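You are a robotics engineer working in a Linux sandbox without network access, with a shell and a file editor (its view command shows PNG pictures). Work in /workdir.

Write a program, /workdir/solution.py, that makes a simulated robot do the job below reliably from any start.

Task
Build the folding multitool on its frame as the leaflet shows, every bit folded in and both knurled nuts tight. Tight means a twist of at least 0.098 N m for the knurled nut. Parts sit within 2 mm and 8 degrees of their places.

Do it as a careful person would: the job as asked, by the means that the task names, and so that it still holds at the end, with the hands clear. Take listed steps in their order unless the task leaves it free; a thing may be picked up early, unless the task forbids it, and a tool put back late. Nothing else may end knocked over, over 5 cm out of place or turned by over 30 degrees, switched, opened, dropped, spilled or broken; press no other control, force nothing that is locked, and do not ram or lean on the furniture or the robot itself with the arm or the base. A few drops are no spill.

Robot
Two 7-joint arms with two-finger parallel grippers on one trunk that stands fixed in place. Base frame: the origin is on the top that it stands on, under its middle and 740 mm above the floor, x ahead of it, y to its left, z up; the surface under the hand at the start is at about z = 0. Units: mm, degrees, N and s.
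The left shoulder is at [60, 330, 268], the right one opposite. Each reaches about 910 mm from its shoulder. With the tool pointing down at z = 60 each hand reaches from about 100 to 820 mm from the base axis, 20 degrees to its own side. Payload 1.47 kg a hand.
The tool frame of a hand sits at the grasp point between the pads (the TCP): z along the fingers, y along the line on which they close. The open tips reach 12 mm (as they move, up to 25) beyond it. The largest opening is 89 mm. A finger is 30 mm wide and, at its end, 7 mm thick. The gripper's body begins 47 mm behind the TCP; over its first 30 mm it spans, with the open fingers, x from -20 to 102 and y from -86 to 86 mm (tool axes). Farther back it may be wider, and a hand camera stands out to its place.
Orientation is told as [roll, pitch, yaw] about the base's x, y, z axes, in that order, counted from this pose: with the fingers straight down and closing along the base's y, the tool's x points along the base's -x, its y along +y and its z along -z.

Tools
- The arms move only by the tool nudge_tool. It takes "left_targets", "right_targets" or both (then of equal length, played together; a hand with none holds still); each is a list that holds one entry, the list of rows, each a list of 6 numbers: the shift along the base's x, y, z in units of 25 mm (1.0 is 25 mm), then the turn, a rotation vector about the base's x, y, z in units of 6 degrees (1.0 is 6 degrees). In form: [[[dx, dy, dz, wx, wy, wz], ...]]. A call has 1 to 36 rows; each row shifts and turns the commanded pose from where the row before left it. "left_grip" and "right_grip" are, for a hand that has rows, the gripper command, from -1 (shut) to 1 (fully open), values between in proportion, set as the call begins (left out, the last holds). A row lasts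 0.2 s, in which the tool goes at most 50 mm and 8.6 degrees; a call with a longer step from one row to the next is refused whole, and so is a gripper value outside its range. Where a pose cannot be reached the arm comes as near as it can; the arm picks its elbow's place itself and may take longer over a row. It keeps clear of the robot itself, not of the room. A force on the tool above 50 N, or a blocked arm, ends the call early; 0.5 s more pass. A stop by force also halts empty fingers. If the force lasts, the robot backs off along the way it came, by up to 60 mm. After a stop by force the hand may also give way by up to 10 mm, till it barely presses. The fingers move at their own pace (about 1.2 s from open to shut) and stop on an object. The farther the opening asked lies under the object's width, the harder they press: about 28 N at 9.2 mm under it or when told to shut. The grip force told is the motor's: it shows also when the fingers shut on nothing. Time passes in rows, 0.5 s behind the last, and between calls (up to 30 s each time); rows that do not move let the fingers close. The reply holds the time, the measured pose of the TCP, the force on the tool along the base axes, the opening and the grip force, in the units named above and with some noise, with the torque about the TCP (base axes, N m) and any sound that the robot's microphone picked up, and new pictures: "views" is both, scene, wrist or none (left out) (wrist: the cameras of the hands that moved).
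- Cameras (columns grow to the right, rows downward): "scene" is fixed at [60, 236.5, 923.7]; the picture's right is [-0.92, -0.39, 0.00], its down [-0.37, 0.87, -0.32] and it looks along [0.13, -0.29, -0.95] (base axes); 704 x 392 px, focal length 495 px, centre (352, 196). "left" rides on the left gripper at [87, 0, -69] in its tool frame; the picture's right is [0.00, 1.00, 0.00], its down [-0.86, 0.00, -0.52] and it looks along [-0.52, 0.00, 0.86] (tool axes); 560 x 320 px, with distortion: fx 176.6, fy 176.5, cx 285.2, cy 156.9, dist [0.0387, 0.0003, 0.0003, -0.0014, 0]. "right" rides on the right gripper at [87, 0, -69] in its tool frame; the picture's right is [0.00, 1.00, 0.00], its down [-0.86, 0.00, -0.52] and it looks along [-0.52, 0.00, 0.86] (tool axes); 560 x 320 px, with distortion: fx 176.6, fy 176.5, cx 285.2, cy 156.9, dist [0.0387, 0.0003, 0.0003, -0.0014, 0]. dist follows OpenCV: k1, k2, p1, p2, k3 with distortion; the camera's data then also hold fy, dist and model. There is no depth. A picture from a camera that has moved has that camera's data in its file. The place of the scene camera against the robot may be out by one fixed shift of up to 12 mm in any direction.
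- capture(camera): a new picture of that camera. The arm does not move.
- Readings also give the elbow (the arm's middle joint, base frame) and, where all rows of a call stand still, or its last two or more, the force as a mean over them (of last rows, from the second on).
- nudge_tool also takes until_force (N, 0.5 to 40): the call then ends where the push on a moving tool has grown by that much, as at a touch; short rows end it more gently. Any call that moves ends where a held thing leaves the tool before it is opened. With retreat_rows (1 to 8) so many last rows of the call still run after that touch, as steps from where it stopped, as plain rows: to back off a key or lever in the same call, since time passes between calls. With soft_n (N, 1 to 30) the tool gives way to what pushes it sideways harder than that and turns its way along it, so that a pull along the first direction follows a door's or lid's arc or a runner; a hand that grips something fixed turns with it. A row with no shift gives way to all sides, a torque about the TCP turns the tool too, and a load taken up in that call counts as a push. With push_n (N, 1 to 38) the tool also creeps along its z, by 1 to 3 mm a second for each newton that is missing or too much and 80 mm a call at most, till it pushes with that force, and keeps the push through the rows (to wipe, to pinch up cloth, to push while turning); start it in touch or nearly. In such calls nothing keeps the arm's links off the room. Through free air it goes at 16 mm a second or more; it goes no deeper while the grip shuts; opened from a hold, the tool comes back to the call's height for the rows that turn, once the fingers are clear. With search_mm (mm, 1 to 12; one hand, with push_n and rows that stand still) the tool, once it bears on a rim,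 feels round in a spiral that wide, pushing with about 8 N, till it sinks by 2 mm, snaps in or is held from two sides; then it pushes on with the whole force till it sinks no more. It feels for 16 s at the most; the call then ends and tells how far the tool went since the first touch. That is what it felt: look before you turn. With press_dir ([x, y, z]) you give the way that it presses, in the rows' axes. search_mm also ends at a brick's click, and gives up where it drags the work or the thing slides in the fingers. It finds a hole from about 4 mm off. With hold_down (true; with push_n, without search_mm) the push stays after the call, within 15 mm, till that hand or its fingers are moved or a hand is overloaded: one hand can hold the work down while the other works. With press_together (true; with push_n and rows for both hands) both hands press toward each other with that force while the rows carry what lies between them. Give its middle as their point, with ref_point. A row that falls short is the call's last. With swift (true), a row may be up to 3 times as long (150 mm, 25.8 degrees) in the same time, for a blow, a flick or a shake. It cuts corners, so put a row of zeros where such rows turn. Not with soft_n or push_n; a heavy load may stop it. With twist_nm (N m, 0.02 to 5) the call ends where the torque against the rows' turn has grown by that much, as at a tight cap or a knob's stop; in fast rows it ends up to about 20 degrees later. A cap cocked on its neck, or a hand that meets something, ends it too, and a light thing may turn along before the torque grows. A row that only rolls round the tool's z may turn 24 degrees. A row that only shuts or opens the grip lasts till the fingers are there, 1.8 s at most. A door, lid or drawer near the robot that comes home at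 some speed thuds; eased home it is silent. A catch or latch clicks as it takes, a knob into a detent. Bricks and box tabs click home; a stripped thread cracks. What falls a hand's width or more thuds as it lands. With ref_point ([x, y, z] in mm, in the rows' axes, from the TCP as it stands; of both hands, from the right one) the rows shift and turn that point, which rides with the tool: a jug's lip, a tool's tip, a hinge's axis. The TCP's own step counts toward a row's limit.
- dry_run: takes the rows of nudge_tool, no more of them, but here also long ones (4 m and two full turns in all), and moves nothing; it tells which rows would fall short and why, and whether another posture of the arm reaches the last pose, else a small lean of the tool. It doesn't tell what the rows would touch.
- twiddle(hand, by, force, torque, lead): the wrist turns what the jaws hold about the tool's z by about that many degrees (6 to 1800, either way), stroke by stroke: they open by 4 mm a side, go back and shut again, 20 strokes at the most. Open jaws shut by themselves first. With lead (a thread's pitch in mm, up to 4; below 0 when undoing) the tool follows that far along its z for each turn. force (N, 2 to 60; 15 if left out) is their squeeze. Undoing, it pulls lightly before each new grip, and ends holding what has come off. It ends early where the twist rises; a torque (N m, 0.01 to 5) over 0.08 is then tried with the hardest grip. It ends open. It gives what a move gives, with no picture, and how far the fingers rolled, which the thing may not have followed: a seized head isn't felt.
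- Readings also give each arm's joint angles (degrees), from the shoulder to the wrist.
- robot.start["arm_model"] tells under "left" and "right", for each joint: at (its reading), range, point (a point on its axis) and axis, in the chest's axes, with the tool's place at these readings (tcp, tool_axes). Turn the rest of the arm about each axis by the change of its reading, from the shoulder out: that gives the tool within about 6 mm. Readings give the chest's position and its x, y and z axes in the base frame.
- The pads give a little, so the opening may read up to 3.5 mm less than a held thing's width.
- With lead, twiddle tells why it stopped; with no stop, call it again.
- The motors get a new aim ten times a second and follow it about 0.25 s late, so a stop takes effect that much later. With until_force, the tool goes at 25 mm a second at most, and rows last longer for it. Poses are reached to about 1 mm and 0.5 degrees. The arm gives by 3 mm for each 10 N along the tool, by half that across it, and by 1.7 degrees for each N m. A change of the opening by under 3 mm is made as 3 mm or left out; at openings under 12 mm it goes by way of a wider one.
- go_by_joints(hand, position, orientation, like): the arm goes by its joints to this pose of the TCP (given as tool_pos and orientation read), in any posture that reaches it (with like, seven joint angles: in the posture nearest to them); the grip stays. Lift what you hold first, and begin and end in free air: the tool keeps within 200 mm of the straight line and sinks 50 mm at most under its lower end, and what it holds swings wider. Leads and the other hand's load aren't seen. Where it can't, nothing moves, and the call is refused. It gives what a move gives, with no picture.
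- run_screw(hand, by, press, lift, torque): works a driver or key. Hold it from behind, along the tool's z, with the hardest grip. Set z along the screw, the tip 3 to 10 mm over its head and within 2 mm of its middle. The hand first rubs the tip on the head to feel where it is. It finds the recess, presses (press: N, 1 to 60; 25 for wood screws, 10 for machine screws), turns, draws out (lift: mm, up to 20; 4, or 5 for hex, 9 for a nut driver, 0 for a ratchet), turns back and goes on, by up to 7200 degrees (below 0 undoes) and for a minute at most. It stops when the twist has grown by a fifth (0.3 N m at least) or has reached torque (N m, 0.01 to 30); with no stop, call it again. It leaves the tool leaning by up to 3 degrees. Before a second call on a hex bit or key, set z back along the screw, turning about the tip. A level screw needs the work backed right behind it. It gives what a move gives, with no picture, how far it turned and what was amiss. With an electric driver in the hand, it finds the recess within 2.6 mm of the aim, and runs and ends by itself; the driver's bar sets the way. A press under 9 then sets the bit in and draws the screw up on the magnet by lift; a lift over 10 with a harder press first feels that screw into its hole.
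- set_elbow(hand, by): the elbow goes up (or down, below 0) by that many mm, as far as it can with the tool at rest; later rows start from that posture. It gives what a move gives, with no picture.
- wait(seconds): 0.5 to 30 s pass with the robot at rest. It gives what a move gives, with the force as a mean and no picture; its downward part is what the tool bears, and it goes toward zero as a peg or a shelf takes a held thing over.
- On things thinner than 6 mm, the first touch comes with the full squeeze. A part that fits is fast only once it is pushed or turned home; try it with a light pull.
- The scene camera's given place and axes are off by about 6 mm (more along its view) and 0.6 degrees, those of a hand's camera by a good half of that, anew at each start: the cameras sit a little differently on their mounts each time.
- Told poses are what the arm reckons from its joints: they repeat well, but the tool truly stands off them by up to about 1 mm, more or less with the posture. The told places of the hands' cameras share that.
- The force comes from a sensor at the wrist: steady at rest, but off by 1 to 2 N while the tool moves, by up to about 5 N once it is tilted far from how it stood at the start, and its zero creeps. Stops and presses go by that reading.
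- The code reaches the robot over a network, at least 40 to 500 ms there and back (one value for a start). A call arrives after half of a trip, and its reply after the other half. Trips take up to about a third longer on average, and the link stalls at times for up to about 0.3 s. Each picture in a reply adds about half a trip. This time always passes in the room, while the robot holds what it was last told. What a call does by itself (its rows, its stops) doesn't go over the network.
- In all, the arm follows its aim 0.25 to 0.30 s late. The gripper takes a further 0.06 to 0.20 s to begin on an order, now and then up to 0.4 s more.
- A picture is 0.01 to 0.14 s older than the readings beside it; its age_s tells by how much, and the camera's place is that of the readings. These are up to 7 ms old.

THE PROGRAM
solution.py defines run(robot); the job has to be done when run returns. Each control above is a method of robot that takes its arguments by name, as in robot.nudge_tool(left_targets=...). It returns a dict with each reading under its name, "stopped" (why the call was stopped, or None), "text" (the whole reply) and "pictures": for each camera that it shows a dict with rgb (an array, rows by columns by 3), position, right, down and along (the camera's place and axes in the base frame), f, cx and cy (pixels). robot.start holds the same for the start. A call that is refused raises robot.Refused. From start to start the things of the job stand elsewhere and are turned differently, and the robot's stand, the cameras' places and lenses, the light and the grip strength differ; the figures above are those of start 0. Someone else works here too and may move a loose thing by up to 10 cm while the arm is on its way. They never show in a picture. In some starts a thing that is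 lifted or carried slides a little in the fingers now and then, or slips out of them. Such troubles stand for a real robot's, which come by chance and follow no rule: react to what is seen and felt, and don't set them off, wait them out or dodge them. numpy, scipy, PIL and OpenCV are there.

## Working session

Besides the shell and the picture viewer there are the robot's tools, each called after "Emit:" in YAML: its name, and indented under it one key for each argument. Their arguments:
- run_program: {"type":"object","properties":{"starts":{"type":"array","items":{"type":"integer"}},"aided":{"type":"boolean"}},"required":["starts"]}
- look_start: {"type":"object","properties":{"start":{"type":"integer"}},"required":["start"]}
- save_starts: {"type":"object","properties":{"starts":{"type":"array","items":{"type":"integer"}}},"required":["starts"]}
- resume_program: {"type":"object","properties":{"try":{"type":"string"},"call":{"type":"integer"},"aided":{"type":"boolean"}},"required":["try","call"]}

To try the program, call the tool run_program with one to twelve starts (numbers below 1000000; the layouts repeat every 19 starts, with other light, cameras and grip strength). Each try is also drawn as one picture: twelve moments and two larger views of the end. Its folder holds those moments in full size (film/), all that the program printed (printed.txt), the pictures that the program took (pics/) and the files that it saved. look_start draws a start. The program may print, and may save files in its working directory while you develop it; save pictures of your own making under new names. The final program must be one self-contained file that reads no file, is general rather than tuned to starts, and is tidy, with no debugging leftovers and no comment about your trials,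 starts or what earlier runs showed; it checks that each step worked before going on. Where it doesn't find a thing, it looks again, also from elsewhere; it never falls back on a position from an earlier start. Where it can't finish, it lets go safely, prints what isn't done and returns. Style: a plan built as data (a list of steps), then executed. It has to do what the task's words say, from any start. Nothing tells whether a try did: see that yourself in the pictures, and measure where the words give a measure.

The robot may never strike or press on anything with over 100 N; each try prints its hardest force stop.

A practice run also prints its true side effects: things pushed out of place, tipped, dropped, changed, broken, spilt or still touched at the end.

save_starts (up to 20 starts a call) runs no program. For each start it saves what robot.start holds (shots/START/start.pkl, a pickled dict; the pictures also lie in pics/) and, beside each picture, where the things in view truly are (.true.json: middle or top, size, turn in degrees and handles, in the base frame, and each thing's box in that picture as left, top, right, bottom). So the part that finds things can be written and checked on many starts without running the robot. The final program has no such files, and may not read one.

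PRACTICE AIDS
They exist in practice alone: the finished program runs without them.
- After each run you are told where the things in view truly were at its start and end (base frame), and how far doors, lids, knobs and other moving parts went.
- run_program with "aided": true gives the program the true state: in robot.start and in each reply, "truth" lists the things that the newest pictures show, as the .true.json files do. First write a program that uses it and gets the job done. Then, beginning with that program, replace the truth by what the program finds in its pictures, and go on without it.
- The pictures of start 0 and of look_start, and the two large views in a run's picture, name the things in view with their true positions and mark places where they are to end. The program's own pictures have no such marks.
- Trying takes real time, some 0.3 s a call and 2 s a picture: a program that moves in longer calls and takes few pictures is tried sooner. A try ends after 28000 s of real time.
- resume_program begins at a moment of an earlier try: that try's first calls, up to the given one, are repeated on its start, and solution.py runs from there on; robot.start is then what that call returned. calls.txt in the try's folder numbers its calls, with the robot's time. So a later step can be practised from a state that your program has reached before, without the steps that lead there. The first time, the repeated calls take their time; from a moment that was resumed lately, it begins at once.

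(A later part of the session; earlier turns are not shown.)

```bash
cd /workdir && cat src/60_job.py
```

```text
# ---------------------------------------------------------------- the skills

LEFT, RIGHT = 1, -1
LAYER = 5.0
SEATED, TIGHT, HARDEST = 0.06, 0.11, 0.16  # a nut's twists in N m; the task asks for 0.098
LEAN_BACK, LEAN_FORWARD = 55.0, -20.0  # a hand's pitches for turning a thing over

# Where a camera stands (x, y) and which way its hand is turned, to look over the table.
LOOKOUTS = {'right': [(290, 150, -90), (290, -50, -90), (290, -230, -90)], 'left': [(290, 100, 90), (290, 280, 90)]}
SECOND_LOOKOUTS = {'right': [(350, -100, 90), (350, -330, 90), (230, 60, 0), (230, -130, 0)],
                   'left': [(350, 100, -90), (350, 330, -90), (230, 170, 0)]}
# Views of the holder that tell how a camera sits on its hand: turn, height, distance short of the holder.
CALIBRATION_VIEWS = [(0, CLEAR, -37), (0, CLEAR, 55), (0, 130, 90), (90, 130, 50), (90, CLEAR, 0), (180, 130, 90),
                     (180, CLEAR, 55), (180, CLEAR, -37)]

Grasp = namedtuple('Grasp', 'cost hand pose gap width proper')


def alike(grasp, other, within=8):
    return (other is not None and grasp.hand is other.hand and apart(grasp.pose.origin, other.pose.origin) < within
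            and abs(grasp.pose.spin - other.pose.spin) < 10 and abs(grasp.pose.tilt - other.pose.tilt) < 10)


class Job:
    def __init__(self, robot):
        self.robot, self.bench = robot, Bench()
        self.hands = [Hand(robot, 'right'), Hand(robot, 'left')]
        self.active = None
        self.planned, self.failed = None, []  # the grasp under way, and those that came to nothing
        self.bad_places = []  # where laying the held thing down has failed
        self.doubt = False  # whether the last part left the fingers before it was home
        self.middle = None  # the hand that has squared the bits up, and its pose then
        self.nuts = {}  # for each post that has a nut on it: the hand that turns it, and its place

    # ------------------------------------------------------------ getting about

    def route(self, hand, goal, gap):
        """A way to the goal that passes over everything and that the arm can follow, or None."""
        if self.active not in (None, hand):
            self.park(self.active)
        *climb, start = hand.way_up()
        end = hand.aloft(goal)
        nearest, height = min(CRAMPED, hand.outreach(start), hand.outreach(end)) - 10, max(start.origin[2], end.origin[2])
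        hubs = [[lifted(place, height)] for place in ((300, 0), (240, -hand.side * 130), (300, hand.side * 300))]
        for vias in ([], *hubs):
            way = [start, *(Pose(via, pose.spin, pose.lean) for via in vias for pose in (start, end)), end, goal]
            if all(self.bench.admits(pose, gap) and hand.outreach(pose) > nearest for pose in waypoints(way, 30, 15)[1:]):
                hindrance = hand.hindrance(*climb, *way)
                if not hindrance:
                    return climb + way
                if 'no clear posture' in hindrance:
                    break
        return None

    def travel(self, hand, goal, gap=None):
        way = self.route(hand, goal, gap or hand.gap)
        if way is None:
            self.park(hand)
            way = self.route(hand, goal, gap or hand.gap)
        if way is None:
            raise Trouble(f'the {hand.name} arm finds no way to {goal.origin.round()}')
        self.active = hand
        hand.sweep(way[:-1], gap)
        hand.move(goal, step=25, gap=gap)

    def park(self, hand):
        rest = Pose((350, hand.side * 400, 170), hand.side * 135)
        self.active = hand
        hand.sweep(self.route(hand, rest, hand.gap) or [*hand.way_up(), rest])
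        self.active = None

    def unwind(self, hand):
        if abs(hand.joints[2]) > 90:
            self.travel(hand, Pose((350, -hand.side * 70, 170), hand.side * 90))
            hand.unwind_shoulder()

    def get_ready(self):
        """Have both hands empty and both arms in an easy posture."""
        for hand in self.hands:
            if hand.load:
                self.lay_down(hand)
            self.unwind(hand)

    def idle_hand(self):
        """The hand that is at work, with nothing in it."""
        self.get_ready()
        return self.active or self.hands[0]

    def withdraw(self):
        for hand in reversed(self.hands):
            self.park(hand)

    # ------------------------------------------------------------ looking

    def overlook(self, hand, x, y, yaw):
        self.travel(hand, hand.looking_at((x, y), yaw, 170))
        if not hand.load and hand.gap < WIDE_OPEN - 3:
            hand.grip(WIDE_OPEN)
        return hand.look()

    def find_holder(self, hand):
        for x, y, yaw in [(290, y, hand.side * 90) for y in -hand.side * np.array([130, 40, 220, -50, -140])]:
            view = self.overlook(hand, x, y, yaw)
            for _, frame in HOLDER.spot(view, lifted((x, y), HOLDER_TOP), 300)[:5]:
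                frame = HOLDER.search([frame.turned(angle) for angle in range(-6, 7, 2)], disc(9, 1.5), [view])
                frame = HOLDER.fit(frame, [view], (0, 1, 2, 5))
                corners = view.project(frame.outer(lattice((-60, 60), (-20, 20))))
                if HOLDER.merit(frame, [view])[0] > 0.65 and view.shows(corners).all():
                    self.bench.holder = Frame.level(lifted(frame.origin, HOLDER_TOP), frame.yaw % 180)
                    return
        if self.bench.holder is None:
            raise Trouble('the frame and its holder are not to be seen')

    def calibrate_camera(self, hand):
        holder, views = self.bench.holder, []
        for angle, z, back in CALIBRATION_VIEWS:
            yaw = holder.yaw + (0 if hand.side > 0 else 180) + hand.side * angle
            self.travel(hand, hand.looking_at(holder.origin, yaw, z, back), WIDE_OPEN)
            views.append(hand.look())
        mount, holder = calibrate(views, holder)
        if np.sort([HOLDER.merit(holder, [view])[0] for view in views])[1] < 0.52:
            raise Trouble(f'the views of the {hand.name} camera do not agree')
        hand.mount, self.bench.holder = mount, holder

    def survey(self, lookouts):
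        hands = sorted(self.hands, key=lambda hand: hand is not self.active)
        return [self.overlook(hand, *place) for hand in hands for place in lookouts[hand.name]]

    def get_bearings(self):
        """Find the holder, learn how the cameras sit and note where the parts lie."""
        views = []
        for hand in self.hands:
            hand.mount, hand.board_colour = np.zeros(6), None
            self.find_holder(hand)
            self.calibrate_camera(hand)
            views += [self.overlook(hand, *place) for place in LOOKOUTS[hand.name]]
        self.bench.take_stock(views, KINDS.values())

    def look_for(self, kind):
        self.bench.take_stock(self.survey(LOOKOUTS), [kind])

    def find(self, kind):
        """The loose thing to try next for a part of this kind, looking again and from elsewhere if none is known."""
        views = []
        for lookouts, least in ((LOOKOUTS, 0.45), (SECOND_LOOKOUTS, 0.45), (None, 0.0)):
            things = [thing for thing in self.bench.likely(kind) if thing.score > least]
            if things:
                return min(things, key=lambda thing: apart(thing.frame.origin, self.bench.holder.origin))
            if lookouts:
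                views += self.survey(lookouts)
                self.bench.take_stock(views, [kind])
        raise Trouble(f'no {kind.name} is to be seen')

    def viewpoints(self, thing, grasp):
        """Poses near a grasp that show the thing from above and from the side."""
        hand, hover = grasp.hand, grasp.hand.aloft(grasp.pose)
        yaw, back, pitch = hover.spin, 26 if thing.kind.shape.period else 0, 0
        if hover.tilt > 1:
            yaw, back, pitch = bearing(hover.axes[:, 2]), -15, 12
        for angle, more in ((0, 0), (0, 30), (25, 0), (-25, 0), *product((45, -45, 90, -90, 135, -135, 180), [0])):
            above = hand.aloft(hand.looking_at(thing.frame.origin, yaw + angle, CLEAR, back + more, pitch))
            if hand.outreach(above) > min(CRAMPED, hand.outreach(hover)) and self.route(hand, above, grasp.gap):
                return above, hover
        return hover.drawn_back(30), hover

    def inspect(self, thing, grasp):
        """Measure a thing and its neighbours with the hand that is to take it."""
        hand, place, views = grasp.hand, thing.frame.origin, []
        for pose in self.viewpoints(thing, grasp):
            self.travel(hand, pose, grasp.gap)
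            views.append(hand.look())
        if not self.bench.measure(thing, views):
            self.bench.dismiss(thing)
            raise Trouble(f'the {thing.kind.name} is not where it was seen')
        for kind in KINDS.values():
            for other in self.bench.likely(kind):
                if other is not thing and other.score < 1 and apart(other.body(), place).min() < 32:
                    self.bench.measure(other, views)

    # ------------------------------------------------------------ picking up and laying down

    def stances(self, thing):
        """Ways to set the fingers: (yaw, pitch, where the thing's waist comes on the pads, extra cost).

        The hand leans to turn a thing over or to get at one near the robot; it then takes it at the pads' lowest corner.
        """
        shape, place = thing.shape, thing.frame.origin
        column = min(COLUMNS, key=lambda column: apart(column, place))
        cramped = apart(column, place) < 200
        anyway = (bearing(place - column) if cramped else self.bench.holder.yaw) + np.arange(0, 360, 15)
        yaws = [(thing.frame.yaw + 180, 0), (thing.frame.yaw, 3 * (shape.period == 360))] if shape.period else product(anyway, [0])

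        def leaning(pitch, cost, shy=0.0):
            from_corner = [-np.sign(pitch) * shy, 0, shape.thick - shape.waist - 0.8]
            return pitch, [15 * np.sign(pitch), 0, 0] + turn([0, -pitch, 0]) @ from_corner, cost

        if shape.up[2] < 0:
            ways = [leaning(LEAN_BACK, 0), (0, (0, 0, 2.5), 30)]
        elif shape.up[2] == 0:
            ways = [(0, (x, 0, 3.5), 10 - x) for x in (10, 0)]
        else:
            depths = (1.9,) if shape is NUT else (shape.waist + 0.5, shape.waist - 1.2)
            ways = [(0, (x, 0, depth), abs(x) / 3 - depth) for x, depth in product((0, -6, 6, -11, 11), depths)]
        if cramped:
            shy = 3.4 if shape.thick > 10 else 0.0
            ways += [leaning(pitch, 8 + abs(pitch) / 10 + 10 * (shape.up[2] <= 0), shy) for pitch in (-20, -32, 40, 55, 65)]
        weight = 8 if shape.up[2] == 0 else 1
        return [(yaw, pitch, pad, weight * twist + cost) for (yaw, twist), (pitch, pad, cost) in product(yaws, ways)]

    def grasps(self, thing, before):
        """All ways to take a thing, each with its cost."""
        place, shape = thing.frame.origin, thing.shape
        obstacles = self.bench.obstacles(but=thing)
        obstacles = obstacles[apart(obstacles, place) < 200]
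        for (x, width), (yaw, pitch, pad, cost), spare in product(thing.kind.holds, self.stances(thing), (11, 6)):
            waist, gap = thing.frame.outer([x, 0, -shape.waist]), width + spare
            pose = Pose.pitched(waist, yaw, pitch)
            pose = pose.shifted(-pose.axes @ pad)
            lift = max(0, self.bench.ground(waist) + 0.8 - pose.outer(hand_hull(gap))[:, 2].min())
            pose = pose.shifted(lift * UP)
            if not self.bench.admits(pose, gap):
                continue
            room = clearance(pose.inner(obstacles), gap, width)
            up = pose.seeing(thing.frame).axes @ shape.up
            proper = x == 0 and up[2] > 0.98 and abs(up[0]) < 0.06 and (shape is not NUT or (pad[0] == 0 and lift < 1))
            crowding = np.interp(room, (-2, 0.4, 1.2, 4), (130, 40, 5.6, 0))
            cost += crowding + 15 * (x != 0) + abs(x) / 20 + 12 / spare + 2 * lift + 6 * (not proper)
            for hand in self.hands:
                grasp = Grasp(cost, hand, Pose(pose.origin, hand.spin_for(yaw, pose.origin), pose.lean), gap, width, proper)
                distance = hand.outreach(pose)
                if distance > CRAMPED - 30:
                    strain = distance / 100 + 15 * (distance < CRAMPED) + abs(grasp.pose.spin - hand.side * 90) / 60
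                    habit = 15 * sum(alike(grasp, other) for other in self.failed) - 3 * alike(grasp, before, 30)
                    yield grasp._replace(cost=cost + strain + habit + (hand is not self.active))

    def choose_grasp(self, thing, before=None):
        refused = set()
        for grasp in sorted(self.grasps(thing, before), key=lambda grasp: grasp.cost):
            posture = grasp.hand, round(grasp.pose.spin), round(grasp.pose.tilt)
            if posture not in refused and self.route(grasp.hand, grasp.pose, grasp.gap):
                self.planned = grasp
                return grasp
            refused.add(posture)
        self.bench.dismiss(thing)
        raise Trouble(f'the {thing.kind.name} lies out of reach')

    def approach(self, kind):
        """Find a part and hover over it. Gives the thing and the way to take it."""
        thing = self.find(kind)
        grasp = self.choose_grasp(thing)
        for _ in range(3):
            self.inspect(thing, grasp)
            before, grasp = grasp, self.choose_grasp(thing, grasp)
            if grasp.hand is before.hand and abs(grasp.pose.spin - before.pose.spin) < 35:
                break
        return thing, grasp

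    def take(self, thing, grasp):
        """Grip a thing and lift it. Tells whether it sits right for fitting.

        Where the fingers have been held up before, the thing is not lying as it seems, and they shut as deep as they get.
        """
        hand, pose, name = grasp.hand, grasp.pose, thing.kind.name
        short = pose.inner(thing.body())[:, 2].max() + 5
        self.travel(hand, hand.aloft(pose), grasp.gap)
        touched = hand.move(pose.drawn_back(short + 2), step=5, touch=6) or hand.close_in(pose, short, 0, 5)
        shortfall = pose.inner(hand.pose.origin)[2]
        deep = shortfall < (1.5 if touched else 3)
        if not deep and (shortfall > 8 or all(apart(other.pose.origin, pose.origin) > 15 for other in self.failed)):
            raise Trouble(f'the fingers do not get down beside the {name}')
        if touched:
            hand.move(hand.aim.shifted(1.0 * UP))
        hand.grip(0)
        if hand.gap < 2:
            raise Trouble(f'the fingers missed the {name}')
        seat = hand.pose.seeing(thing.frame)
        if grasp.proper:
            seat = Frame.level(seat.outer(-thing.shape.waist * UP) * [1, 0, 1] + thing.shape.waist * UP, seat.yaw)
        if hand.move(hand.aim.drawn_back(3), step=1.5, touch=6) and hand.gap > 2:
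            self.bench.dismiss(thing)
            raise Trouble(f'what was taken for the {name} does not lift')
        hand.load = Thing(thing.kind, seat, shape=thing.shape)
        self.bench.remove(thing)
        hand.rise()
< truncated lines 287-327 >
...step=2, touch=5)
        hand.rise()

    def lay_down(self, hand):
        self.unwind(hand)
        held, width = hand.load, hand.load.kind.holds[0][1]
        on_edge = hand.gap < width - 4
        pose = next((pose for pose in self.resting_poses(hand, 44 if on_edge else 8) if self.route(hand, pose, hand.gap)), None)
        if pose is None:
            raise Trouble(f'there is no room to lay the {held.kind.name} down')
        self.bad_places.append(pose.origin)
        self.travel(hand, pose.shifted(8 * UP))
        hand.move(pose, step=1.0, touch=3)
        self.bad_places.clear()
        lying = hand.pose.carrying(held.frame)
        up = lying.axes @ held.shape.up
        shape = min(held.kind.shapes, key=lambda shape: abs(shape.up[2] - up[2]))
        frame = Frame.level(lifted(lying.origin, BOARD_TOP + shape.thick), lying.yaw if shape.up[2] else bearing(up))
        self.bench.loose.append(Thing(held.kind, frame, 2.0, shape))
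        self.let_go(hand)
        if on_edge:
            self.topple(hand, pose, width)

    # ------------------------------------------------------------ fitting

    def sight_post(self, hand, side, yaw):
        """Look at a post from straight above. Gives its tip and the view."""
        for _ in range(2):
            self.travel(hand, hand.looking_at(self.bench.post(side), yaw))
            view = hand.look()
            holder = HOLDER.search([self.bench.holder], disc(4, 0.8), [view])
            guess = Frame.level(self.bench.post(side) + holder.origin - self.bench.holder.origin, 0)
            post = POST.fit(POST.search([guess], disc(2, 0.4), [view]), [view], (0, 1))
            if HOLDER.merit(holder, [view])[0] > 0.35:
                if apart(holder.origin, self.bench.holder.origin) > 1.5:
                    self.bench.holder = holder
                return post.origin, view
            self.find_holder(hand)
        raise Trouble('the post is not where it was')

    def check_seat(self, hand, view):
        """See that the held part has not slid in the fingers."""
        held = hand.load
        expected = hand.pose.carrying(held.frame)
        turns = [expected.turned(angle) for angle in (range(-9, 10, 3) if held.shape.period == 360 else [0])]
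        near, far = (held.shape.search(turns, np.outer(np.arange(-span, span + 0.1, 0.4), hand.pose.axes[:, 0]), [view])
                     for span in (1.2, 8))
        if held.shape.merit(far, [view])[0] > held.shape.merit(near, [view])[0] + 0.1:
            raise Trouble(f'the {held.kind.name} has slid in the fingers')
        seen = held.shape.fit(near, [view], (0, 1, 5) if held.shape.period else (0, 1))
        if held.shape.period == 360:
            held.frame = held.frame.turned(expected.seeing(seen).yaw)
        return seen

    def aim_at_post(self, hand, side):
        """The pose that has the held part's foot on the tip of its post (side 0: of both), or the empty fingers' tips."""
        held = hand.load

        def hand_yaw(axis):
            if held and held.shape.period == 360:
                return axis + 90 + 90 * side - held.frame.yaw
            return axis + 90 - 90 * hand.side

        tips = []
        for post in [side] if side else [-hand.side, hand.side]:
            tip, view = self.sight_post(hand, post, hand_yaw(self.bench.holder.yaw))
            if held:
                self.check_seat(hand, view)
            tips.append(tip)
        axis = self.bench.holder.yaw if side else bearing((tips[1] - tips[0]) * hand.side)
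        pose = Pose(np.mean(tips, 0), hand.spin_for(hand_yaw(axis), tips[0]))
        return pose.shifted(-pose.axes @ held.frame.outer(-held.shape.thick * UP)) if held else pose

    def lower_onto_post(self, hand, side, depth):
        """Lower the held part till it is that far down the post. Gives the pose at the tip and the force in free air."""
        pose = self.aim_at_post(hand, side)
        self.travel(hand, pose.drawn_back(6))
        unloaded = hand.sideways_force()
        hand.close_in(pose, 6, -5, 5)
        hand.work_down(pose.origin[2] - depth - 0.9)
        if hand.pose.origin[2] > pose.origin[2] - depth + 0.2:
            raise Trouble(f'the {hand.load.kind.name} does not go onto the post')
        return pose, unloaded

    def reach_down(self, hand, pose, gap):
        """Come straight down to a pose with the fingers that far apart. Tells whether they touch something."""
        self.travel(hand, pose.at_height(CLEAR), gap)
        return hand.close_in(pose, CLEAR - pose.origin[2], 0, 5)

    def feel_height(self, hand, pose, gap):
        """The height at which the finger tips touch on their way down to a pose."""
        self.reach_down(hand, pose, gap)
        height = hand.pose.origin[2]
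        hand.rise()
        return height

    def feel_width(self, hand, pose, gap):
        """Come down to a pose and shut the fingers. Gives the gap that is left, or the whole one if they are held up."""
        if not self.reach_down(hand, pose, gap):
            hand.grip(0)
        width = hand.gap
        self.let_go(hand)
        return width

    def slide_home(self, hand, z, unloaded):
        """Slide the held part down its post and let go of it just short of the height z of the finger tips."""
        hand.work_down(z + 5, 1.6)
        hand.work_down(z + 1.2)
        if hand.pose.origin[2] > z + 3:
            raise Trouble(f'the {hand.load.kind.name} jams on the post')
        if hand.pose.origin[2] < z + 0.7 or not hand.on_aim:
            hand.move(hand.aim.at_height(z + 1.4))
        hand.ease(unloaded)
        self.let_go(hand)

    def thread(self, name, side, level):
        """Put a part on its post and slide it down to its level. One that slips away over the post may still land on it."""
        hand = self.pick(KINDS[name])
        self.doubt = True
        try:
            pose, unloaded = self.lower_onto_post(hand, side, 3)
            self.slide_home(hand, pose.origin[2] + HOLDER_TOP + level * LAYER - POST_TOP, unloaded)
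            self.doubt = False
        except Trouble:
            if hand.load or apart(hand.pose.origin, self.bench.post(side)) > 15:
                raise
            self.let_go(hand)

    def sees_on_post(self, hand, shape, side, top):
        """Whether a part of this shape shows round a post, at this height."""
        tip, view = self.sight_post(hand, side, hand.aim.spin)
        frames = [Frame.level(lifted(tip, top), yaw) for yaw in range(0, max(shape.period, 1), 3)]
        seen = shape.search(frames, disc(1.2, 0.4), [view])
        ring = sample(view.tinted(shape.tint), view.project(seen.outer(arc(0, 4.6, 0)[0])))
        return shape.merit(seen, [view])[0] > 0.55 and ring.mean() > 0.1

    def feels_on_post(self, hand, kind, side, foot):
        """Whether what the fingers find round a post is as high and as wide as a part of this kind."""
        pose = self.aim_at_post(hand, side).shifted(10 * side * self.bench.holder.axes[:, 0]).at_height(foot + 1.2)
        width = kind.holds[0][1]
        return (abs(self.feel_height(hand, pose, 8.5) - foot - kind.shape.thick) < 1.5
                and abs(self.feel_width(hand, pose, width + 10) - width) < 2.5)

    def check_fitted(self, name, side, level):
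        """See that a part is on its post; if in doubt, feel for it."""
        hand, kind, foot = self.idle_hand(), KINDS[name], HOLDER_TOP + level * LAYER
        top = foot + kind.shape.thick
        doubt = self.doubt or (side and not self.sees_on_post(hand, kind.shape, side, top))
        if doubt and not self.feels_on_post(hand, kind, side or LEFT, foot):
            self.look_for(kind)
            raise Fault(f'the {name} is not on its post')
        self.bench.missing[kind] -= 1
        self.bench.stack_top = top

    def sight_bit(self, hand, shape, folded):
        """The frame of the topmost bit, which is near the given one if it is folded in."""
        self.travel(hand, hand.looking_at(self.bench.holder.origin, hand.aim.spin, back=30), 25)
        view = hand.look()
        for turns in (range(-24, 25), range(-180, 180, 2)):
            frames = [folded.turned(angle).moved([0, 0, 0, 0, droop, 0]) for angle in turns for droop in (0, 5)]
            seen = shape.fit(shape.search(frames, disc(1.2, 0.6), [view]), [view])
            if shape.merit(seen, [view])[0] > 0.35:
                return seen
        raise Trouble('the bit is not to be seen on its post')

    def straighten(self, name, side):
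        """See that the topmost bit points at the other post; else lift it a little, so that its tip is free, and swing it in."""
        hand, kind = self.idle_hand(), KINDS[name]
        folded = Frame.level(lifted(self.bench.post(side), self.bench.stack_top), self.bench.holder.yaw + 90 + 90 * side)
        seen = self.sight_bit(hand, kind.shape, folded)
        skew = wrap(seen.yaw - folded.yaw)
        if abs(skew) < 2.8:
            return
        place = lifted(seen.origin, self.bench.stack_top - LAYER + 1.2)
        pose = Pose(place, hand.spin_for(self.bench.holder.yaw + 90 - 90 * hand.side, place) + skew)
        self.travel(hand, pose.at_height(CLEAR), 25)
        unloaded = hand.sideways_force()
        if hand.close_in(pose, CLEAR - place[2], 0, 5):
            raise Trouble(f'the fingers met something beside the {name}')
        hand.grip(0)
        hand.move(hand.aim.shifted(5 * UP), step=1.0, touch=10)
        hand.move(Pose(hand.aim.origin, hand.aim.spin - skew))
        hand.work_down(place[2] + 0.6)
        hand.ease(unloaded)
        self.let_go(hand)
        if abs(wrap(self.sight_bit(hand, kind.shape, folded).yaw - folded.yaw)) > 2.8:
            raise Trouble(f'the {name} is not folded in')

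    def pinch(self, hand, pose):
        """Shut the fingers on the stack from both sides. Gives the gap that is left."""
        self.travel(hand, pose.drawn_back(self.bench.stack_top + 6 - pose.origin[2]), 60)
        if hand.move(pose, step=2, touch=5):
            raise Trouble('something lies beside the bits')
        hand.grip(0)
        gap = hand.gap
        self.let_go(hand)
        return gap

    def fold_in(self):
        """Square the bits up between the fingers."""
        hand = self.idle_hand()
        self.middle = hand, self.aim_at_post(hand, 0).at_height(HOLDER_TOP + 2)
        if self.pinch(*self.middle) > 8:
            raise Trouble('a bit sticks out')

    def tuck_in(self, edge):
        """Push the bits back under the plate. Where the hand leans out over an edge, its finger gets in beneath it."""
        self.get_ready()
        hand, pose = self.middle
        if edge:
            lean = -30 * edge * self.bench.holder.axes[:, 0]
            pose = Pose(lifted(pose.origin, self.bench.stack_top - PLATE.thick / 2), pose.spin, lean).drawn_back(-7.5)
        if self.pinch(hand, pose) > 17.5:
            raise Trouble('a bit does not go under the plate')

    def start_nut(self, side):
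        """Set a nut on a bare post, give it its first turns and feel that it is there. One that slips may be, too."""
        if side in self.nuts:
            return
        hand = self.pick(KINDS['nut'])
        try:
            post = self.lower_onto_post(hand, side, 1.0)[0].carrying(hand.load.frame).origin
        except Dropped:
            post = self.bench.post(side)
        self.nuts[side] = hand, post
        self.bench.missing[KINDS['nut']] -= 1
        if hand.load:
            hand.load = None
            hand.twiddle(540, SEATED)
        self.let_go(hand)
        self.nut_height(side)

    def straddle_nut(self, hand, post, z):
        pose = Pose(lifted(post, z), hand.spin_for(self.bench.holder.yaw + 90 - 90 * hand.side, post))
        if self.reach_down(hand, pose, 26):
            raise Trouble('the fingers meet something beside the nut')

    def turn_nut(self, side, z, angle, twist):
        """Turn a nut, beginning with the finger tips at the height z. The hand settles on the nut, which tells its place."""
        hand, post = self.nuts[side]
        hand.move(Pose(lifted(post, z), hand.aim.spin), step=3)
        stop = hand.twiddle(angle, twist)
        self.nuts[side] = hand, (post + hand.pose.origin) / 2
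        return stop

    def nut_height(self, side):
        """How far a nut stands above its seat, by touch."""
        hand, post = self.nuts[side]
        proud = self.feel_height(hand, Pose(lifted(post, POST_TOP + 1), hand.aim.spin), 0.1) - self.bench.stack_top - NUT.thick
        if proud < -1.8:
            del self.nuts[side]
            self.bench.missing[KINDS['nut']] += 1
            raise Dropped(KINDS['nut'])
        return proud

    def tighten(self, side):
        """Run a nut down, turn it as hard as the fingers can, and test its twist and its height."""
        def resists(angle, twist):
            return 'torque' in self.turn_nut(side, self.bench.stack_top + 2.2 + THREAD_PITCH * angle / 360, angle, twist)

        self.start_nut(side)
        hand, post = self.nuts[side]
        self.straddle_nut(hand, post, self.bench.stack_top + 4)
        tight = any(resists(540, SEATED) for _ in range(6))
        if tight:
            resists(90, HARDEST)
            tight = resists(45, TIGHT)
        self.let_go(hand)
        if self.nut_height(side) > 1.5 or not tight:
            raise Trouble('the nut does not come tight')

    def slacken(self, side):
        """Undo a nut a little, so that the bits on its post turn freely."""
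        if side in self.nuts:
            hand, post = self.nuts[side]
            self.straddle_nut(hand, post, self.bench.stack_top + 2.2)
            hand.grip(0)
            if abs(hand.gap - KINDS['nut'].holds[0][1]) > 3:
                raise Trouble('the fingers missed the nut')
            hand.move(Pose(hand.aim.origin, hand.aim.spin + 135))
            self.let_go(hand)

    def check_bits(self):
        """See from above that no bit shows beside the plate. What glare feigns in one view is gone in the other."""
        hand, holder = self.idle_hand(), self.bench.holder

        def shows(edge, back):
            self.travel(hand, hand.looking_at(holder.outer([0, 7 * edge, 0]), holder.yaw + 90 - 90 * hand.side, back=back), 25)
            return protrusion(hand.look(), holder, edge, self.bench.stack_top - PLATE.thick - LAYER / 2) > 1.0

        if any(shows(edge, 22) and shows(edge, 38) for edge in (-1, 1)):
            raise Fault('a bit sticks out beside the plate')

    # ------------------------------------------------------------ mending

    def recover(self, trouble):
        """Leave the working hand empty and clear of everything."""
        hand = self.active
        if self.planned:
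            self.failed.append(self.planned)
            self.planned = None
        if hand is None:
            return
        if isinstance(trouble, Dropped):
            hand.rise()
            self.look_for(trouble.kind)
        elif hand.load:
            hand.rise()
            self.lay_down(hand)
        else:
            self.let_go(hand)
```

```bash
cd /workdir && sed -n 285,330p src/60_job.py && cat src/70_plan.py
```

```text
        self.bench.remove(thing)
        hand.rise()
        self.planned = None
        return deep and grasp.proper and abs(hand.gap - grasp.width) < 1.8

    def pick(self, kind):
        """Take a part so that it sits right for fitting; one that does not is first laid down in the open."""
        for _ in range(7):
            self.get_ready()
            thing, grasp = self.approach(kind)
            if self.take(thing, grasp):
                return grasp.hand
            self.lay_down(grasp.hand)
        raise Trouble(f'the {kind.name} does not sit right in the fingers')

    def let_go(self, hand):
        """Open the fingers, a little higher if they have touched, since their tips reach out as they open."""
        if not hand.on_aim:
            hand.move(hand.aim.shifted(1.2 * UP))
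        hand.load = None
        hand.grip(min(hand.gap + 8, WIDE_OPEN))
        hand.rise()

    def resting_poses(self, hand, room):
        """Poses that set the held thing down in the open, turned as far toward the right way up as the hand can lean."""
        held = hand.load
        up = held.frame.axes @ held.shape.up
        askew = np.degrees(np.arctan2(up[0], up[2]))
        pitch = wrap(180 - askew) if abs(askew) > 150 else np.clip(-askew, LEAN_FORWARD, LEAN_BACK)
        body, obstacles = held.body(), self.bench.obstacles()
        for place, angle in product(self.bench.free_places()[:20], (0, 180, 45 * hand.side, -45 * hand.side)):
            yaw = self.bench.holder.yaw + 90 - hand.side * 90 + angle
            pose = Pose.pitched(place, hand.spin_for(yaw, place), pitch)
            pose = pose.shifted(lifted(place - pose.outer((body.min(0) + body.max(0)) / 2), hand.overhang(pose) + 1.2))
            untried = all(apart(pose.origin, other) > 25 for other in self.bad_places)
            if untried and clearance(pose.inner(obstacles), hand.gap + room, 0) > 5:
                yield pose

    def topple(self, hand, pose, height):
        """Sweep a finger over a thing that may stand on edge, so that it falls flat."""
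        over = Pose(lifted(pose.origin, BOARD_TOP + 0.7 * height), pose.spin)
        if not self.reach_down(hand, over, 22):
            hand.move(hand.aim.shifted(18 * over.axes[:, 1]), step=2, touch=5)
        hand.rise()

    def lay_down(self, hand):


# ---------------------------------------------------------------- the plan

# Nothing can follow a vital step that fails. A check's remedy lists the steps that put right what it finds.
Step = namedtuple('Step', 'words skill arguments vital remedy tries', defaults=[(), True, (), 12])
POSTS = {LEFT: 'left', RIGHT: 'right'}
LEAFLET = [('blue', LEFT), ('green', RIGHT), ('red', LEFT), ('purple', RIGHT), ('orange', LEFT)]  # from the frame up


def fitting(words, *arguments):
    put = Step(words, Job.thread, arguments)
    return put, put._replace(skill=Job.check_fitted, remedy=[put])


def make_plan():
    stack, nuts, slacken, tighten = [], [], [], []
    for level, (colour, side) in enumerate(LEAFLET):
        stack += [*fitting(f'put the {colour} bit on the {POSTS[side]} post', f'{colour} bit', side, level),
                  Step(f'fold the {colour} bit in', Job.straighten, (f'{colour} bit', side)),
                  *fitting(f'put a spacer on the {POSTS[-side]} post', 'spacer', -side, level)]
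    for side, name in POSTS.items():
        slacken += [Step(f'slacken the {name} nut', Job.slacken, (side,), tries=3)]
        tighten += [Step(f'tighten the {name} nut', Job.tighten, (side,), vital=False)]
        nuts += [Step(f'start a nut on the {name} post', Job.start_nut, (side,), vital=False), tighten[-1]]
    tuck_in = [Step('push the bits back under the plate', Job.tuck_in, (edge,), vital=False, tries=2) for edge in (0, -1, 1, 0)]
    check = Step('have every bit folded in under the plate', Job.check_bits, vital=False, remedy=tuck_in, tries=3)
    return [Step('clear the view', Job.withdraw), Step('find the frame and the parts', Job.get_bearings), *stack,
            Step('square the bits up', Job.fold_in),
            *fitting('put the side plate on both posts', 'plate', 0, len(LEAFLET)), check, *nuts,
            check._replace(words='have every bit still folded in', remedy=[*slacken, *tuck_in, *tighten]),
            Step('take the hands away', Job.withdraw)]


def attempt(job, action, *arguments):
    """Do something; give the trouble that it met, if any."""
    try:
        action(job, *arguments)
    except (Trouble, job.robot.Refused) as trouble:
        return trouble
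    return None


def carry_out(job, step):
    """Try a step till it works. Gives the steps that stay undone."""
    trouble, undone = None, []
    for _ in range(step.tries):
        if isinstance(trouble, Fault):
            undone = execute(job, step.remedy)
            if any(other.vital for other in undone):
                break
        trouble = mishap = attempt(job, step.skill, *step.arguments)
        if trouble is None:
            return undone
        print(f'{step.words}: {trouble}')
        while isinstance(mishap := attempt(job, Job.recover, mishap), Dropped):
            print(f'{step.words}: {mishap}')
    return [*undone, step]


def execute(job, steps):
    """Carry out steps in their order. Gives those that stay undone."""
    undone = []
    for index, step in enumerate(steps):
        undone += carry_out(job, step)
        if any(other.vital for other in undone):
            return undone + steps[index + 1:]
    return undone


def run(robot):
    job = Job(robot)
    undone = execute(job, make_plan())
    if undone:
        attempt(job, Job.get_ready)
        attempt(job, Job.withdraw)
        print('Not done: ' + '; '.join(dict.fromkeys(step.words for step in undone)))
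    else:
        print('The multitool is built, with every bit folded in and both nuts tight.')
```

```bash
cd /workdir && cat src/40_arm.py src/50_bench.py
```

```text
# ---------------------------------------------------------------- the hands

TIP = 25.2  # how far the shut finger tips reach beyond the TCP
CAMERA = np.array([-87.0, 0.0, 94.0])  # where a hand carries its camera
WIDE_OPEN = 89.0
THREAD_PITCH = 0.8
CRAMPED = 210.0  # nearer to its foot than this, an arm has to swing its elbow out
CLEAR = 76.0  # finger tips and what they hold pass over the posts at this height
ARM_FEET = {'left': np.array([60.0, 330.0, 0.0]), 'right': np.array([60.0, -330.0, 0.0])}
COLUMNS = [np.zeros(3), *ARM_FEET.values()]  # where the robot's trunk and arms stand on the table


class Trouble(Exception):
    """A step went wrong in a way that another try may mend."""


class Dropped(Trouble):
    """The held part has left the fingers."""

    def __init__(self, kind):
        super().__init__(f'the {kind.name} slipped out of the fingers')
        self.kind = kind


class Fault(Trouble):
    """A check has found something wrong with the work."""


class Pose(Frame):
    """A hand's pose, at its finger tips: x points away from its camera, y is the closing line, z runs up the fingers.

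    The spin is the yaw as the wrist has it, so it may lie beyond half a turn. The lean is a rotation vector.
    """

    def __init__(self, tip, spin, lean=(0.0, 0.0, 0.0)):
        self.spin, self.lean = float(spin), np.array(lean, float)
        super().__init__(tip, turn(lean) @ turn(UP * spin))

    @classmethod
    def pitched(cls, tip, spin, pitch):
        """Leaning over the finger tips, away from the camera if the pitch is above 0."""
        return cls(tip, spin, pitch * heading(spin + 90))

    def shifted(self, by):
        return Pose(self.origin + by, self.spin, self.lean)

    def at_height(self, z):
        return self.shifted(UP * (z - self.origin[2]))

    def drawn_back(self, by):
        return self.shifted(by * self.axes[:, 2])

    def toward(self, other, share):
        pairs = (self.origin, other.origin), (self.spin, other.spin), (self.lean, other.lean)
        return Pose(*(a + (b - a) * share for a, b in pairs))


def hand_hull(gap):
    """Outermost points of a hand: finger tips, finger links, the box on its back and its camera."""
    return np.array([[x, side * y, z] for side in (-1, 1) for xs, y, z in (
        ((-15, 15), gap / 2 + 7, 0), ((-15, 15), 55 + gap / 3, 68), ((57,), 30, 105), ((-106,), 22, 80)) for x in xs])


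def waypoints(poses, step, swing):
    way = list(poses[:1])
    for a, b in zip(poses, poses[1:]):
        angle = abs(b.spin - a.spin) + np.linalg.norm(b.lean - a.lean)
        count = int(np.ceil(max(np.linalg.norm(b.origin - a.origin) / step, angle / swing)))
        way += [a.toward(b, (i + 1) / count) for i in range(count)]
    return way


def rows_along(way):
    return [[*map(float, (b.outer(TIP * UP) - a.outer(TIP * UP)) / 25), *map(float, rotvec(b.axes @ a.axes.T) / 6)]
            for a, b in zip(way, way[1:])]


class Hand:
    """One arm. Rows go on from the commanded pose, the aim; the measured pose scatters round it."""

    def __init__(self, robot, name):
        self.robot, self.name, self.side = robot, name, 1 if name == 'left' else -1
        self.mount, self.board_colour = np.zeros(6), None
        self.load = None
        self.read(robot.start)
        self.camera = self.pose.seeing(camera_frame(robot.start['pictures'][name]))

    def spin_for(self, yaw, place, wrist=0.0):
        """The spin with this yaw at which the last joint comes nearest to the given angle."""
        near = bearing(place - ARM_FEET[self.name]) + self.side * (wrist + 170)
        return near + wrap(yaw - near)

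    def read(self, reply, aim=None):
        axes = Rotation.from_euler('xyz', reply[f'{self.name}_orientation'], degrees=True).as_matrix()
        hinge = np.cross(UP, axes[:, 2])
        size = np.linalg.norm(hinge)
        lean = hinge / max(size, 1e-9) * np.degrees(np.arctan2(size, axes[2, 2]))
        tcp = np.array(reply[f'{self.name}_tool_pos'], float)
        spin = self.spin_for(rotvec(turn(-lean) @ axes)[2], tcp + 250 * axes[:, 2], reply[f'{self.name}_joint angles'][6])
        self.pose = Pose(tcp - TIP * axes[:, 2], spin, lean)
        self.gap, self.joints = reply[f'{self.name}_finger_gap'], reply[f'{self.name}_joint angles']
        self.force = np.array(reply.get(f'{self.name}_mean force', reply[f'{self.name}_wrist_force']))
        self.on_aim = aim is not None and not reply.get('stopped') and np.linalg.norm(aim.origin - self.pose.origin) < 2.5
        self.readings = self.readings + 1 if self.on_aim else 1
        self.aim = aim.toward(self.pose, 1 / min(self.readings, 6)) if self.on_aim else self.pose
        return reply.get('stopped')

    def nudge(self, way, gap=None, **options):
        if gap is not None:
            options[f'{self.name}_grip'] = float(np.clip((gap + 0.6) / 45 - 1, -1, 1))
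        reply = self.robot.nudge_tool(**{f'{self.name}_targets': [rows_along([self.aim, *way])]}, **options)
        stopped = self.read(reply, None if 'push_n' in options else way[-1])
        if self.load and (self.gap < 2 or 'left the tool' in (stopped or '')):
            kind, self.load = self.load.kind, None
            raise Dropped(kind)
        return stopped

    def move(self, *poses, step=40.0, gap=None, touch=None):
        """Go through the poses. With touch (N), stop at a push that hard and tell whether there was one."""
        options = {} if touch is None else {'until_force': touch}
        way = waypoints([self.aim, *poses], step, 8.0)[1:] + [poses[-1]] * (touch is None)
        misses = 0
        while way:
            part, way = way[:28], way[28:]
            stopped = self.nudge(waypoints([self.aim, part[0]], 45.0, 8.3)[1:-1] + part, gap, **options)
            if stopped and touch is not None:
                return True
            if stopped:
                raise Trouble(f'the {self.name} arm was stopped: {stopped}')
            if not self.on_aim and touch is None:
                misses += 1
                lags = [np.linalg.norm(pose.origin - self.pose.origin) + abs(pose.spin - self.pose.spin) for pose in part]
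                if misses < 4:
                    way = part[min(np.argmin(lags) + 1, len(part) - 1):] + way
                elif lags[-1] > 10:
                    raise Trouble(f'the {self.name} arm fell short of its aim')
        return False

    def close_in(self, pose, start, end, touch):
        """Come down the fingers' line from start to end short of a pose. The first stretch is repeated, making up
        for its sideways miss, till it runs true. Tells whether something was touched."""
        for _ in range(5):
            if self.move(pose.drawn_back(start), pose.drawn_back(start - 3.5), step=1.2, touch=touch):
                return True
            miss = apart(pose.inner(self.pose.origin), 0)
            if miss < 0.4:
                break
            self.aim = self.aim.toward(self.pose, 0.6)
        if miss > 2:
            raise Trouble(f'the {self.name} arm does not get into line')
        return self.move(self.aim.drawn_back(end - pose.inner(self.aim.origin)[2]), step=1.0, touch=touch)

    def work_down(self, z, step=1.0):
        """Take the held part down its post to a height. Where it is held up, it feels round for the way on.

        If it finds none it pushes no harder, since the part would turn in the fingers and slip past the post.
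        """
        resting = self.force[2]
        while self.pose.origin[2] > z + 0.6:
            before = self.pose.origin[2]
            if not self.move(self.aim.at_height(z), step=step, touch=8) and self.force[2] < resting + 2.5:
                return
            if self.pose.origin[2] > before - 0.4:
                self.nudge([self.aim] * 2, push_n=8, search_mm=2)
                if self.pose.origin[2] > before - 2:
                    return

    def sideways_force(self, shift=0.0):
        self.nudge([self.aim.shifted(shift)] * 4)
        return self.force * [1, 1, 0]

    def ease(self, unloaded):
        """Shift till the held part no longer bears sideways on its post, or it would spin as the fingers open."""
        shift = 0.0
        for _ in range(8):
            push = self.sideways_force(shift) - unloaded
            if np.linalg.norm(push) < 0.5:
                return
            shift = 0.3 * push / np.linalg.norm(push)

    def overhang(self, pose):
        """How far the hand and what it holds hang under the middle of its finger tips."""
        points = hand_hull(self.gap)
        if self.load:
            points = np.concatenate([points, self.load.body()])
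        return -(points @ pose.axes[2]).min()

    def outreach(self, pose):
        return apart(pose.outer(285 * UP), ARM_FEET[self.name])

    def aloft(self, pose):
        return pose.drawn_back(max(0, CLEAR + self.overhang(pose) - pose.origin[2]) / pose.axes[2, 2])

    def way_up(self):
        """Poses that lead to the height for travelling: up the fingers' line, veering off if the robot is in the way."""
        top = self.aloft(self.aim)
        if top.origin[2] > self.aim.origin[2] + 1:
            veers = [by * heading(yaw) for by in (25, 60) for yaw in (0, 45, -45, 90, -90)]
            for share, veer in [(1, 0), *product((0.5, 0), veers)]:
                way = [self.aim.toward(top, share), top.shifted(veer)]
                if not self.hindrance(*way):
                    return way
        return [self.aim]

    def rise(self):
        self.move(self.aim.drawn_back(6), step=3)
        self.move(*self.way_up(), step=25)

    def grip(self, gap):
        if all(self.nudge([self.aim], gap) for _ in range(2)):
            raise Trouble(f'the {self.name} fingers were stopped')

    def twiddle(self, angle, twist):
        """Turn a nut that far, or till it resists with that twist (N m). Tells why it stopped."""
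        try:
            reply = self.robot.twiddle(hand=self.name, by=angle, force=15, torque=twist, lead=THREAD_PITCH)
        except self.robot.Refused:
            self.read(self.robot.wait(seconds=0.5))
            self.grip(24)
            return ''
        return self.read(reply) or ''

    def hindrance(self, *poses):
        """Why the arm could not go through these poses; empty if it can."""
        rows = rows_along(waypoints([self.aim, *poses], 120.0, 45.0))
        text = self.robot.dry_run(**{f'{self.name}_targets': [rows]})['text'] if rows else ''
        return '' if 'every row is in reach' in text else text

    def look(self):
        picture = self.robot.capture(camera=self.name)['pictures'][self.name]
        corners = self.pose.outer([[-15, -self.gap / 2, 0], [-15, self.gap / 2, 0]])
        view = View(picture, self.pose.carrying(self.camera), self.mount, self.board_colour, corners)
        self.board_colour = view.board_colour
        return view

    def looking_at(self, place, yaw, z=CLEAR, back=0.0, pitch=0.0):
        """The pose with the camera straight above a place, or that far short of it."""
        tip = lifted(place, z) - ((turn([0, pitch, 0]) @ CAMERA)[0] + back) * heading(yaw)
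        return Pose.pitched(tip, self.spin_for(yaw, tip), pitch)

    def change_posture(self, control, **arguments):
        try:
            self.read(control(hand=self.name, **arguments))
        except self.robot.Refused:
            pass

    def keep_elbow_up(self):
        """Left alone, the elbow wanders sideways and down, toward the walls."""
        if abs(np.sin(np.radians(self.joints[1])) * np.sin(np.radians(self.joints[2]))) > 0.28:
            self.change_posture(self.robot.set_elbow, by=300)

    def unwind_shoulder(self):
        """With the upper arm upright, turn the first and third joints against each other till the third is central."""
        self.change_posture(self.robot.go_by_joints, position=self.pose.outer(TIP * UP).tolist(),
                            orientation=Rotation.from_matrix(self.pose.axes).as_euler('xyz', degrees=True).tolist(),
                            like=[wrap(self.joints[0] + self.joints[2]), 0.0, 0.0, *self.joints[3:]])

    def sweep(self, poses, gap=None):
        """Go through poses in free air, a stretch at a time."""
        way = waypoints([self.aim, *poses], 25.0 if self.load else 40.0, 8.0)[1:]
        count = int(np.ceil(len(way) / 12))
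        for i in range(count):
            self.move(*way[i * len(way) // count:(i + 1) * len(way) // count], step=45.0, gap=gap)
            self.keep_elbow_up()


# ---------------------------------------------------------------- what stands where

class Kind:
    """A kind of part: its shapes (the right way up first), where the fingers may take it and how wide it is there
    (the proper place first), and the pegs (place, radius) that it rests on at first."""

    def __init__(self, name, shapes, holds, pegs, count=1):
        self.name, self.shapes, self.holds, self.pegs, self.count = name, shapes, holds, pegs, count
        self.shape = shapes[0]


KINDS = {kind.name: kind for kind in [
    *(Kind(f'{colour} bit', [shape], [(0, 14), (23, 7), (42, 4), (53, 4)], [(0, 4.5), (48, 9)]) for colour, shape in BITS.items()),
    Kind('spacer', [SPACER, SPACER_ON_ITS_SIDE], [(0, 12)], [(0, 4.5)], 5),
    Kind('plate', [PLATE], [(0, 16), (25, 16), (-25, 16), (40, 16), (-40, 16)], [(-37, 4.5), (37, 4.5)]),
    Kind('nut', [NUT, NUT_UPSIDE_DOWN, NUT_ON_ITS_SIDE], [(0, 16)], [], 2)]}


class Thing:
    """A part with its frame: in the room if it lies loose, in the hand if it is held."""

    def __init__(self, kind, frame, score=1.0, shape=None):
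        self.kind, self.frame, self.score, self.shape = kind, frame, score, shape or kind.shape

    def body(self):
        """Points round its top and its foot."""
        points = self.shape.points
        return self.frame.outer(np.concatenate([points, points * [1, 1, 0] - self.shape.thick * UP]))


def clearance(points, gap, width):
    """How far the nearest of the points (in a hand's frame) stays from the hand as its fingers shut from gap to width."""
    x, y, z = points[:, 0], abs(points[:, 1]), points[:, 2]
    outside = gap / 2 + np.interp(z, [0, 8, 14, 38, 68], [7.5, 7.5, 12, 12, 52])
    fingers = np.max([abs(x) - 15, y - outside, width / 2 - y, -5 * z], 0)
    body = np.max([x - np.interp(z, [68, 100], [20, 60]), -22 - x, y - 90, 62 - z], 0)
    camera = np.max([x, -110 - x, y - 30, 72 - z], 0)
    return float(np.min([fingers, body, camera], initial=99))


class Bench:
    """The holder, the board under it, the leaflet behind the board, the loose parts and the empty pegs."""

    def __init__(self):
        self.holder = None
        self.stack_top = HOLDER_TOP
        self.loose, self.dismissed = [], []
        self.pegs = np.zeros((0, 3))
        self.missing = {kind: kind.count for kind in KINDS.values()}

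    def post(self, side):
        return self.holder.outer([side * POST_OFFSET, 0, POST_TOP - HOLDER_TOP])

    def ground(self, points):
        """The height of the table, the board or the holder at these places."""
        local = self.holder.inner(points)
        over_board = np.all([(low < local[..., i]) & (local[..., i] < high) for i, (low, high) in enumerate(BOARD_SIDES)], 0)
        return np.where((abs(local[..., :2]) < (60, 20)).all(-1), HOLDER_TOP, BOARD_TOP * over_board)

    def room(self, points):
        """How far points are from the leaflet, which leans back behind the board, and from the side walls."""
        leaflet = self.holder.inner(points)[..., 1] - BOARD_SIDES[1][0] + 18 + 0.5 * points[..., 2]
        return np.minimum(leaflet, 630 - abs(points[..., 1]))

    def admits(self, pose, gap):
        hull = pose.outer(hand_hull(gap))
        return apart(hull[:, None], COLUMNS).min() > 48 and (self.holder is None or self.room(hull).min() > 0)

    def unhidden(self, view, kind):
        """A test of the places where a loose part could show: not behind the robot or the work, not on the leaflet."""
        eye = view.camera.origin

        def allowed(points):
            rays = points - eye
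            free = (self.room(eye - rays * eye[2] / rays[..., 2:]) > -4) & (points[..., 0] > -30)
            for foot, radius in zip(COLUMNS, (62, 72, 72)):
                share = ((foot - eye)[:2] * rays[..., :2]).sum(-1) / np.maximum(apart(rays, 0) ** 2, 1)
                free &= apart(eye + share.clip(0, 1)[..., None] * rays, foot) > radius
            for z in np.arange(HOLDER_TOP, POST_TOP + 6, 8):
                local = abs(self.holder.inner(eye + rays * (z - eye[2]) / rays[..., 2:]))
                if kind.name in ('plate', 'nut'):
                    free &= (local[..., 0] > 48) | (local[..., 1] > 11)
                elif kind.count > 1:
                    free &= apart(local, [POST_OFFSET, 0, 0]) > 10
            return free

        return allowed

    def spot(self, kind, view, centre, reach):
        return kind.shape.spot(view, centre, reach, self.unhidden(view, kind))

    def take_stock(self, views, kinds):
        """Note anew where the views suggest parts of these kinds."""
        for kind in kinds:
            found = []
            for view in views:
                below = lifted(view.camera.origin, 15 if kind.name == 'nut' else 20)
                for score, frame in self.spot(kind, view, below, 1.5 * view.camera.origin[2]):
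                    slant = apart(frame.origin, below) / view.camera.origin[2]
                    doubts = sum(other.kind is kind and apart(other.frame.origin, frame.origin) < 18 for other in self.dismissed)
                    found.append(Thing(kind, frame, score * (1 - 0.15 * slant) / 2 ** doubts))
            kept = []
            for thing in sorted(found, key=lambda thing: -thing.score):
                if all(apart(thing.frame.origin, other.frame.origin) > 26 for other in kept):
                    kept.append(thing)
            self.loose = [thing for thing in self.loose if thing.kind is not kind] + kept[:self.missing[kind] + 1]

    def dismiss(self, thing):
        """Forget a thing that came to nothing, and think less of what shows at its place from now on."""
        self.loose.remove(thing)
        self.dismissed.append(thing)

    def likely(self, kind):
        """The loose things that are taken for parts of this kind."""
        things = sorted((thing for thing in self.loose if thing.kind is kind), key=lambda thing: -thing.score)
        return things[:self.missing[kind]]

    def locate(self, shape, rough, views):
        """A thing's frame, from a rough one, a view from above and one from the side.

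        Most likely it lies level on something known; else it lies level at another height, or leans.
        """
        above, turning = views[0], [5] * bool(shape.period)
        long = shape.period and shape.up[2] > 0
        turns = [angle + flip for angle in (-8, -4, 0, 4, 8) for flip in range(0, shape.period, 180)]
        turns = turns if long else range(0, max(shape.period, 1), 15)
        if not long:
            rough = Frame.level(lifted(rough.origin, max(rough.origin[2], self.ground(rough.origin) + shape.thick)), 0)
        frame = shape.search([rough.turned(angle) for angle in turns], disc(6, 0.8), [above])
        frame = shape.fit(frame, [above], [0, 1, *turning])
        ray = above.camera.origin - frame.origin
        ray /= ray[2]
        supports = np.unique([*self.ground(frame.origin + disc(8, 8)), PEG_TOP])
        resting = shape.search([frame], np.outer(supports + shape.thick - frame.origin[2], ray), views)
        rises = np.outer(np.arange(supports[0] + shape.thick, 66) - frame.origin[2], ray)
        choices = [(shape.fit(resting, views, [0, 1, *turning]), 0.0),
                   (shape.fit(shape.search([frame], rises, views), views, [0, 1, 2, *turning]), 0.08 if long else 0.15)]
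        if long:
            choices.append((shape.search([frame.moved([0, 0, 0, 0, pitch, 0]) for pitch in range(-42, 43, 6)], rises, views), 0.1))
        best = max(choices, key=lambda choice: shape.merit(choice[0], views)[0] - choice[1])[0]
        return shape.fit(best, [above], [0, 1]) if best.tilt < 1 else best

    def measure(self, thing, views):
        """Find a thing anew in close views. Tells whether it is there."""
        place, roughs = thing.frame.origin, []
        spots = [frame for view in views for _, frame in self.spot(thing.kind, view, place, 30)[:2]]
        for frame in spots + [Frame.level(place, thing.frame.yaw)]:
            if all(apart(frame.origin, other.origin) > 4 for other in roughs):
                roughs.append(frame)
        frames = {shape: max((self.locate(shape, rough, views) for rough in roughs),
                             key=lambda frame: shape.merit(frame, views)[0] - apart(frame.origin, place) / 150)
                  for shape in thing.kind.shapes}
        merits = {shape: shape.merit(frame, views)[0] for shape, frame in frames.items()}
        shape = nut_shape(frames, views) if NUT in frames else max(merits, key=merits.get)
        frame, merit = frames[shape], merits[shape]
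        if shape is thing.shape and shape.up[2] == 0 and abs(wrap(frame.yaw - thing.frame.yaw)) > 90:
            frame = frame.turned(180)  # a roller's ends look much alike, and it does not swap them by itself
        if merit > 0.4:
            thing.score, thing.frame, thing.shape = 1 + merit, frame, shape
        return merit > 0.4

    def remove(self, thing):
        """A thing has been picked up; the pegs that it may have rested on stay."""
        self.loose.remove(thing)
        foot = thing.frame.outer([0, 0, -thing.shape.thick])
        if thing.frame.tilt < 5 and abs(foot[2] - PEG_TOP) < 1:
            for x, radius in thing.kind.pegs:
                rim = thing.frame.outer(arc(x, radius, 0, z=1 - thing.shape.thick)[0])
                self.pegs = np.concatenate([self.pegs, self.holder.inner(rim)])

    def obstacles(self, but=None):
        """Points on top of everything that stands on the table."""
        posts = [arc(side * POST_OFFSET, 3 if self.missing[KINDS['plate']] else 8, 0, z=z - HOLDER_TOP)[0]
                 for side in (-1, 1) for z in (POST_TOP, POST_TOP + 4)]
        stack = lattice(np.arange(-44, 45, 4), (-7, 0, 7)).reshape(-1, 3) + (self.stack_top - HOLDER_TOP) * UP
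        (left, right), (far, near) = BOARD_SIDES
        corners = [(left, far), (right, far), (right, near), (left, near)]
        rim = [wall(a, b, 0, BOARD_TOP - HOLDER_TOP, 4)[0] for a, b in zip(corners, np.roll(corners, 1, 0))]
        things = [thing.body() for kind in KINDS.values() for thing in self.likely(kind) if thing is not but]
        fixed = np.concatenate([HOLDER.points + BEVEL * UP, stack, self.pegs, *posts, *rim])
        return np.concatenate([self.holder.outer(fixed), *things])

    def free_places(self):
        """Places on the board near the holder, the roomiest first."""
        obstacles = self.obstacles()
        places = self.holder.outer(lattice(np.arange(-90, 91, 15), (-105, -90, -75, 60, 70)).reshape(-1, 3))
        body = lattice((-45, -20, 0, 20, 45), (0,)).reshape(-1, 3) @ self.holder.axes.T

        def merit(place):
            room = apart(obstacles[:, None], place + body).min()
            return min(room, 40) - apart(place, self.holder.outer([0, -90, 0])) / 50

        return [lifted(place, BOARD_TOP) for place in sorted(places, key=merit, reverse=True)]
```

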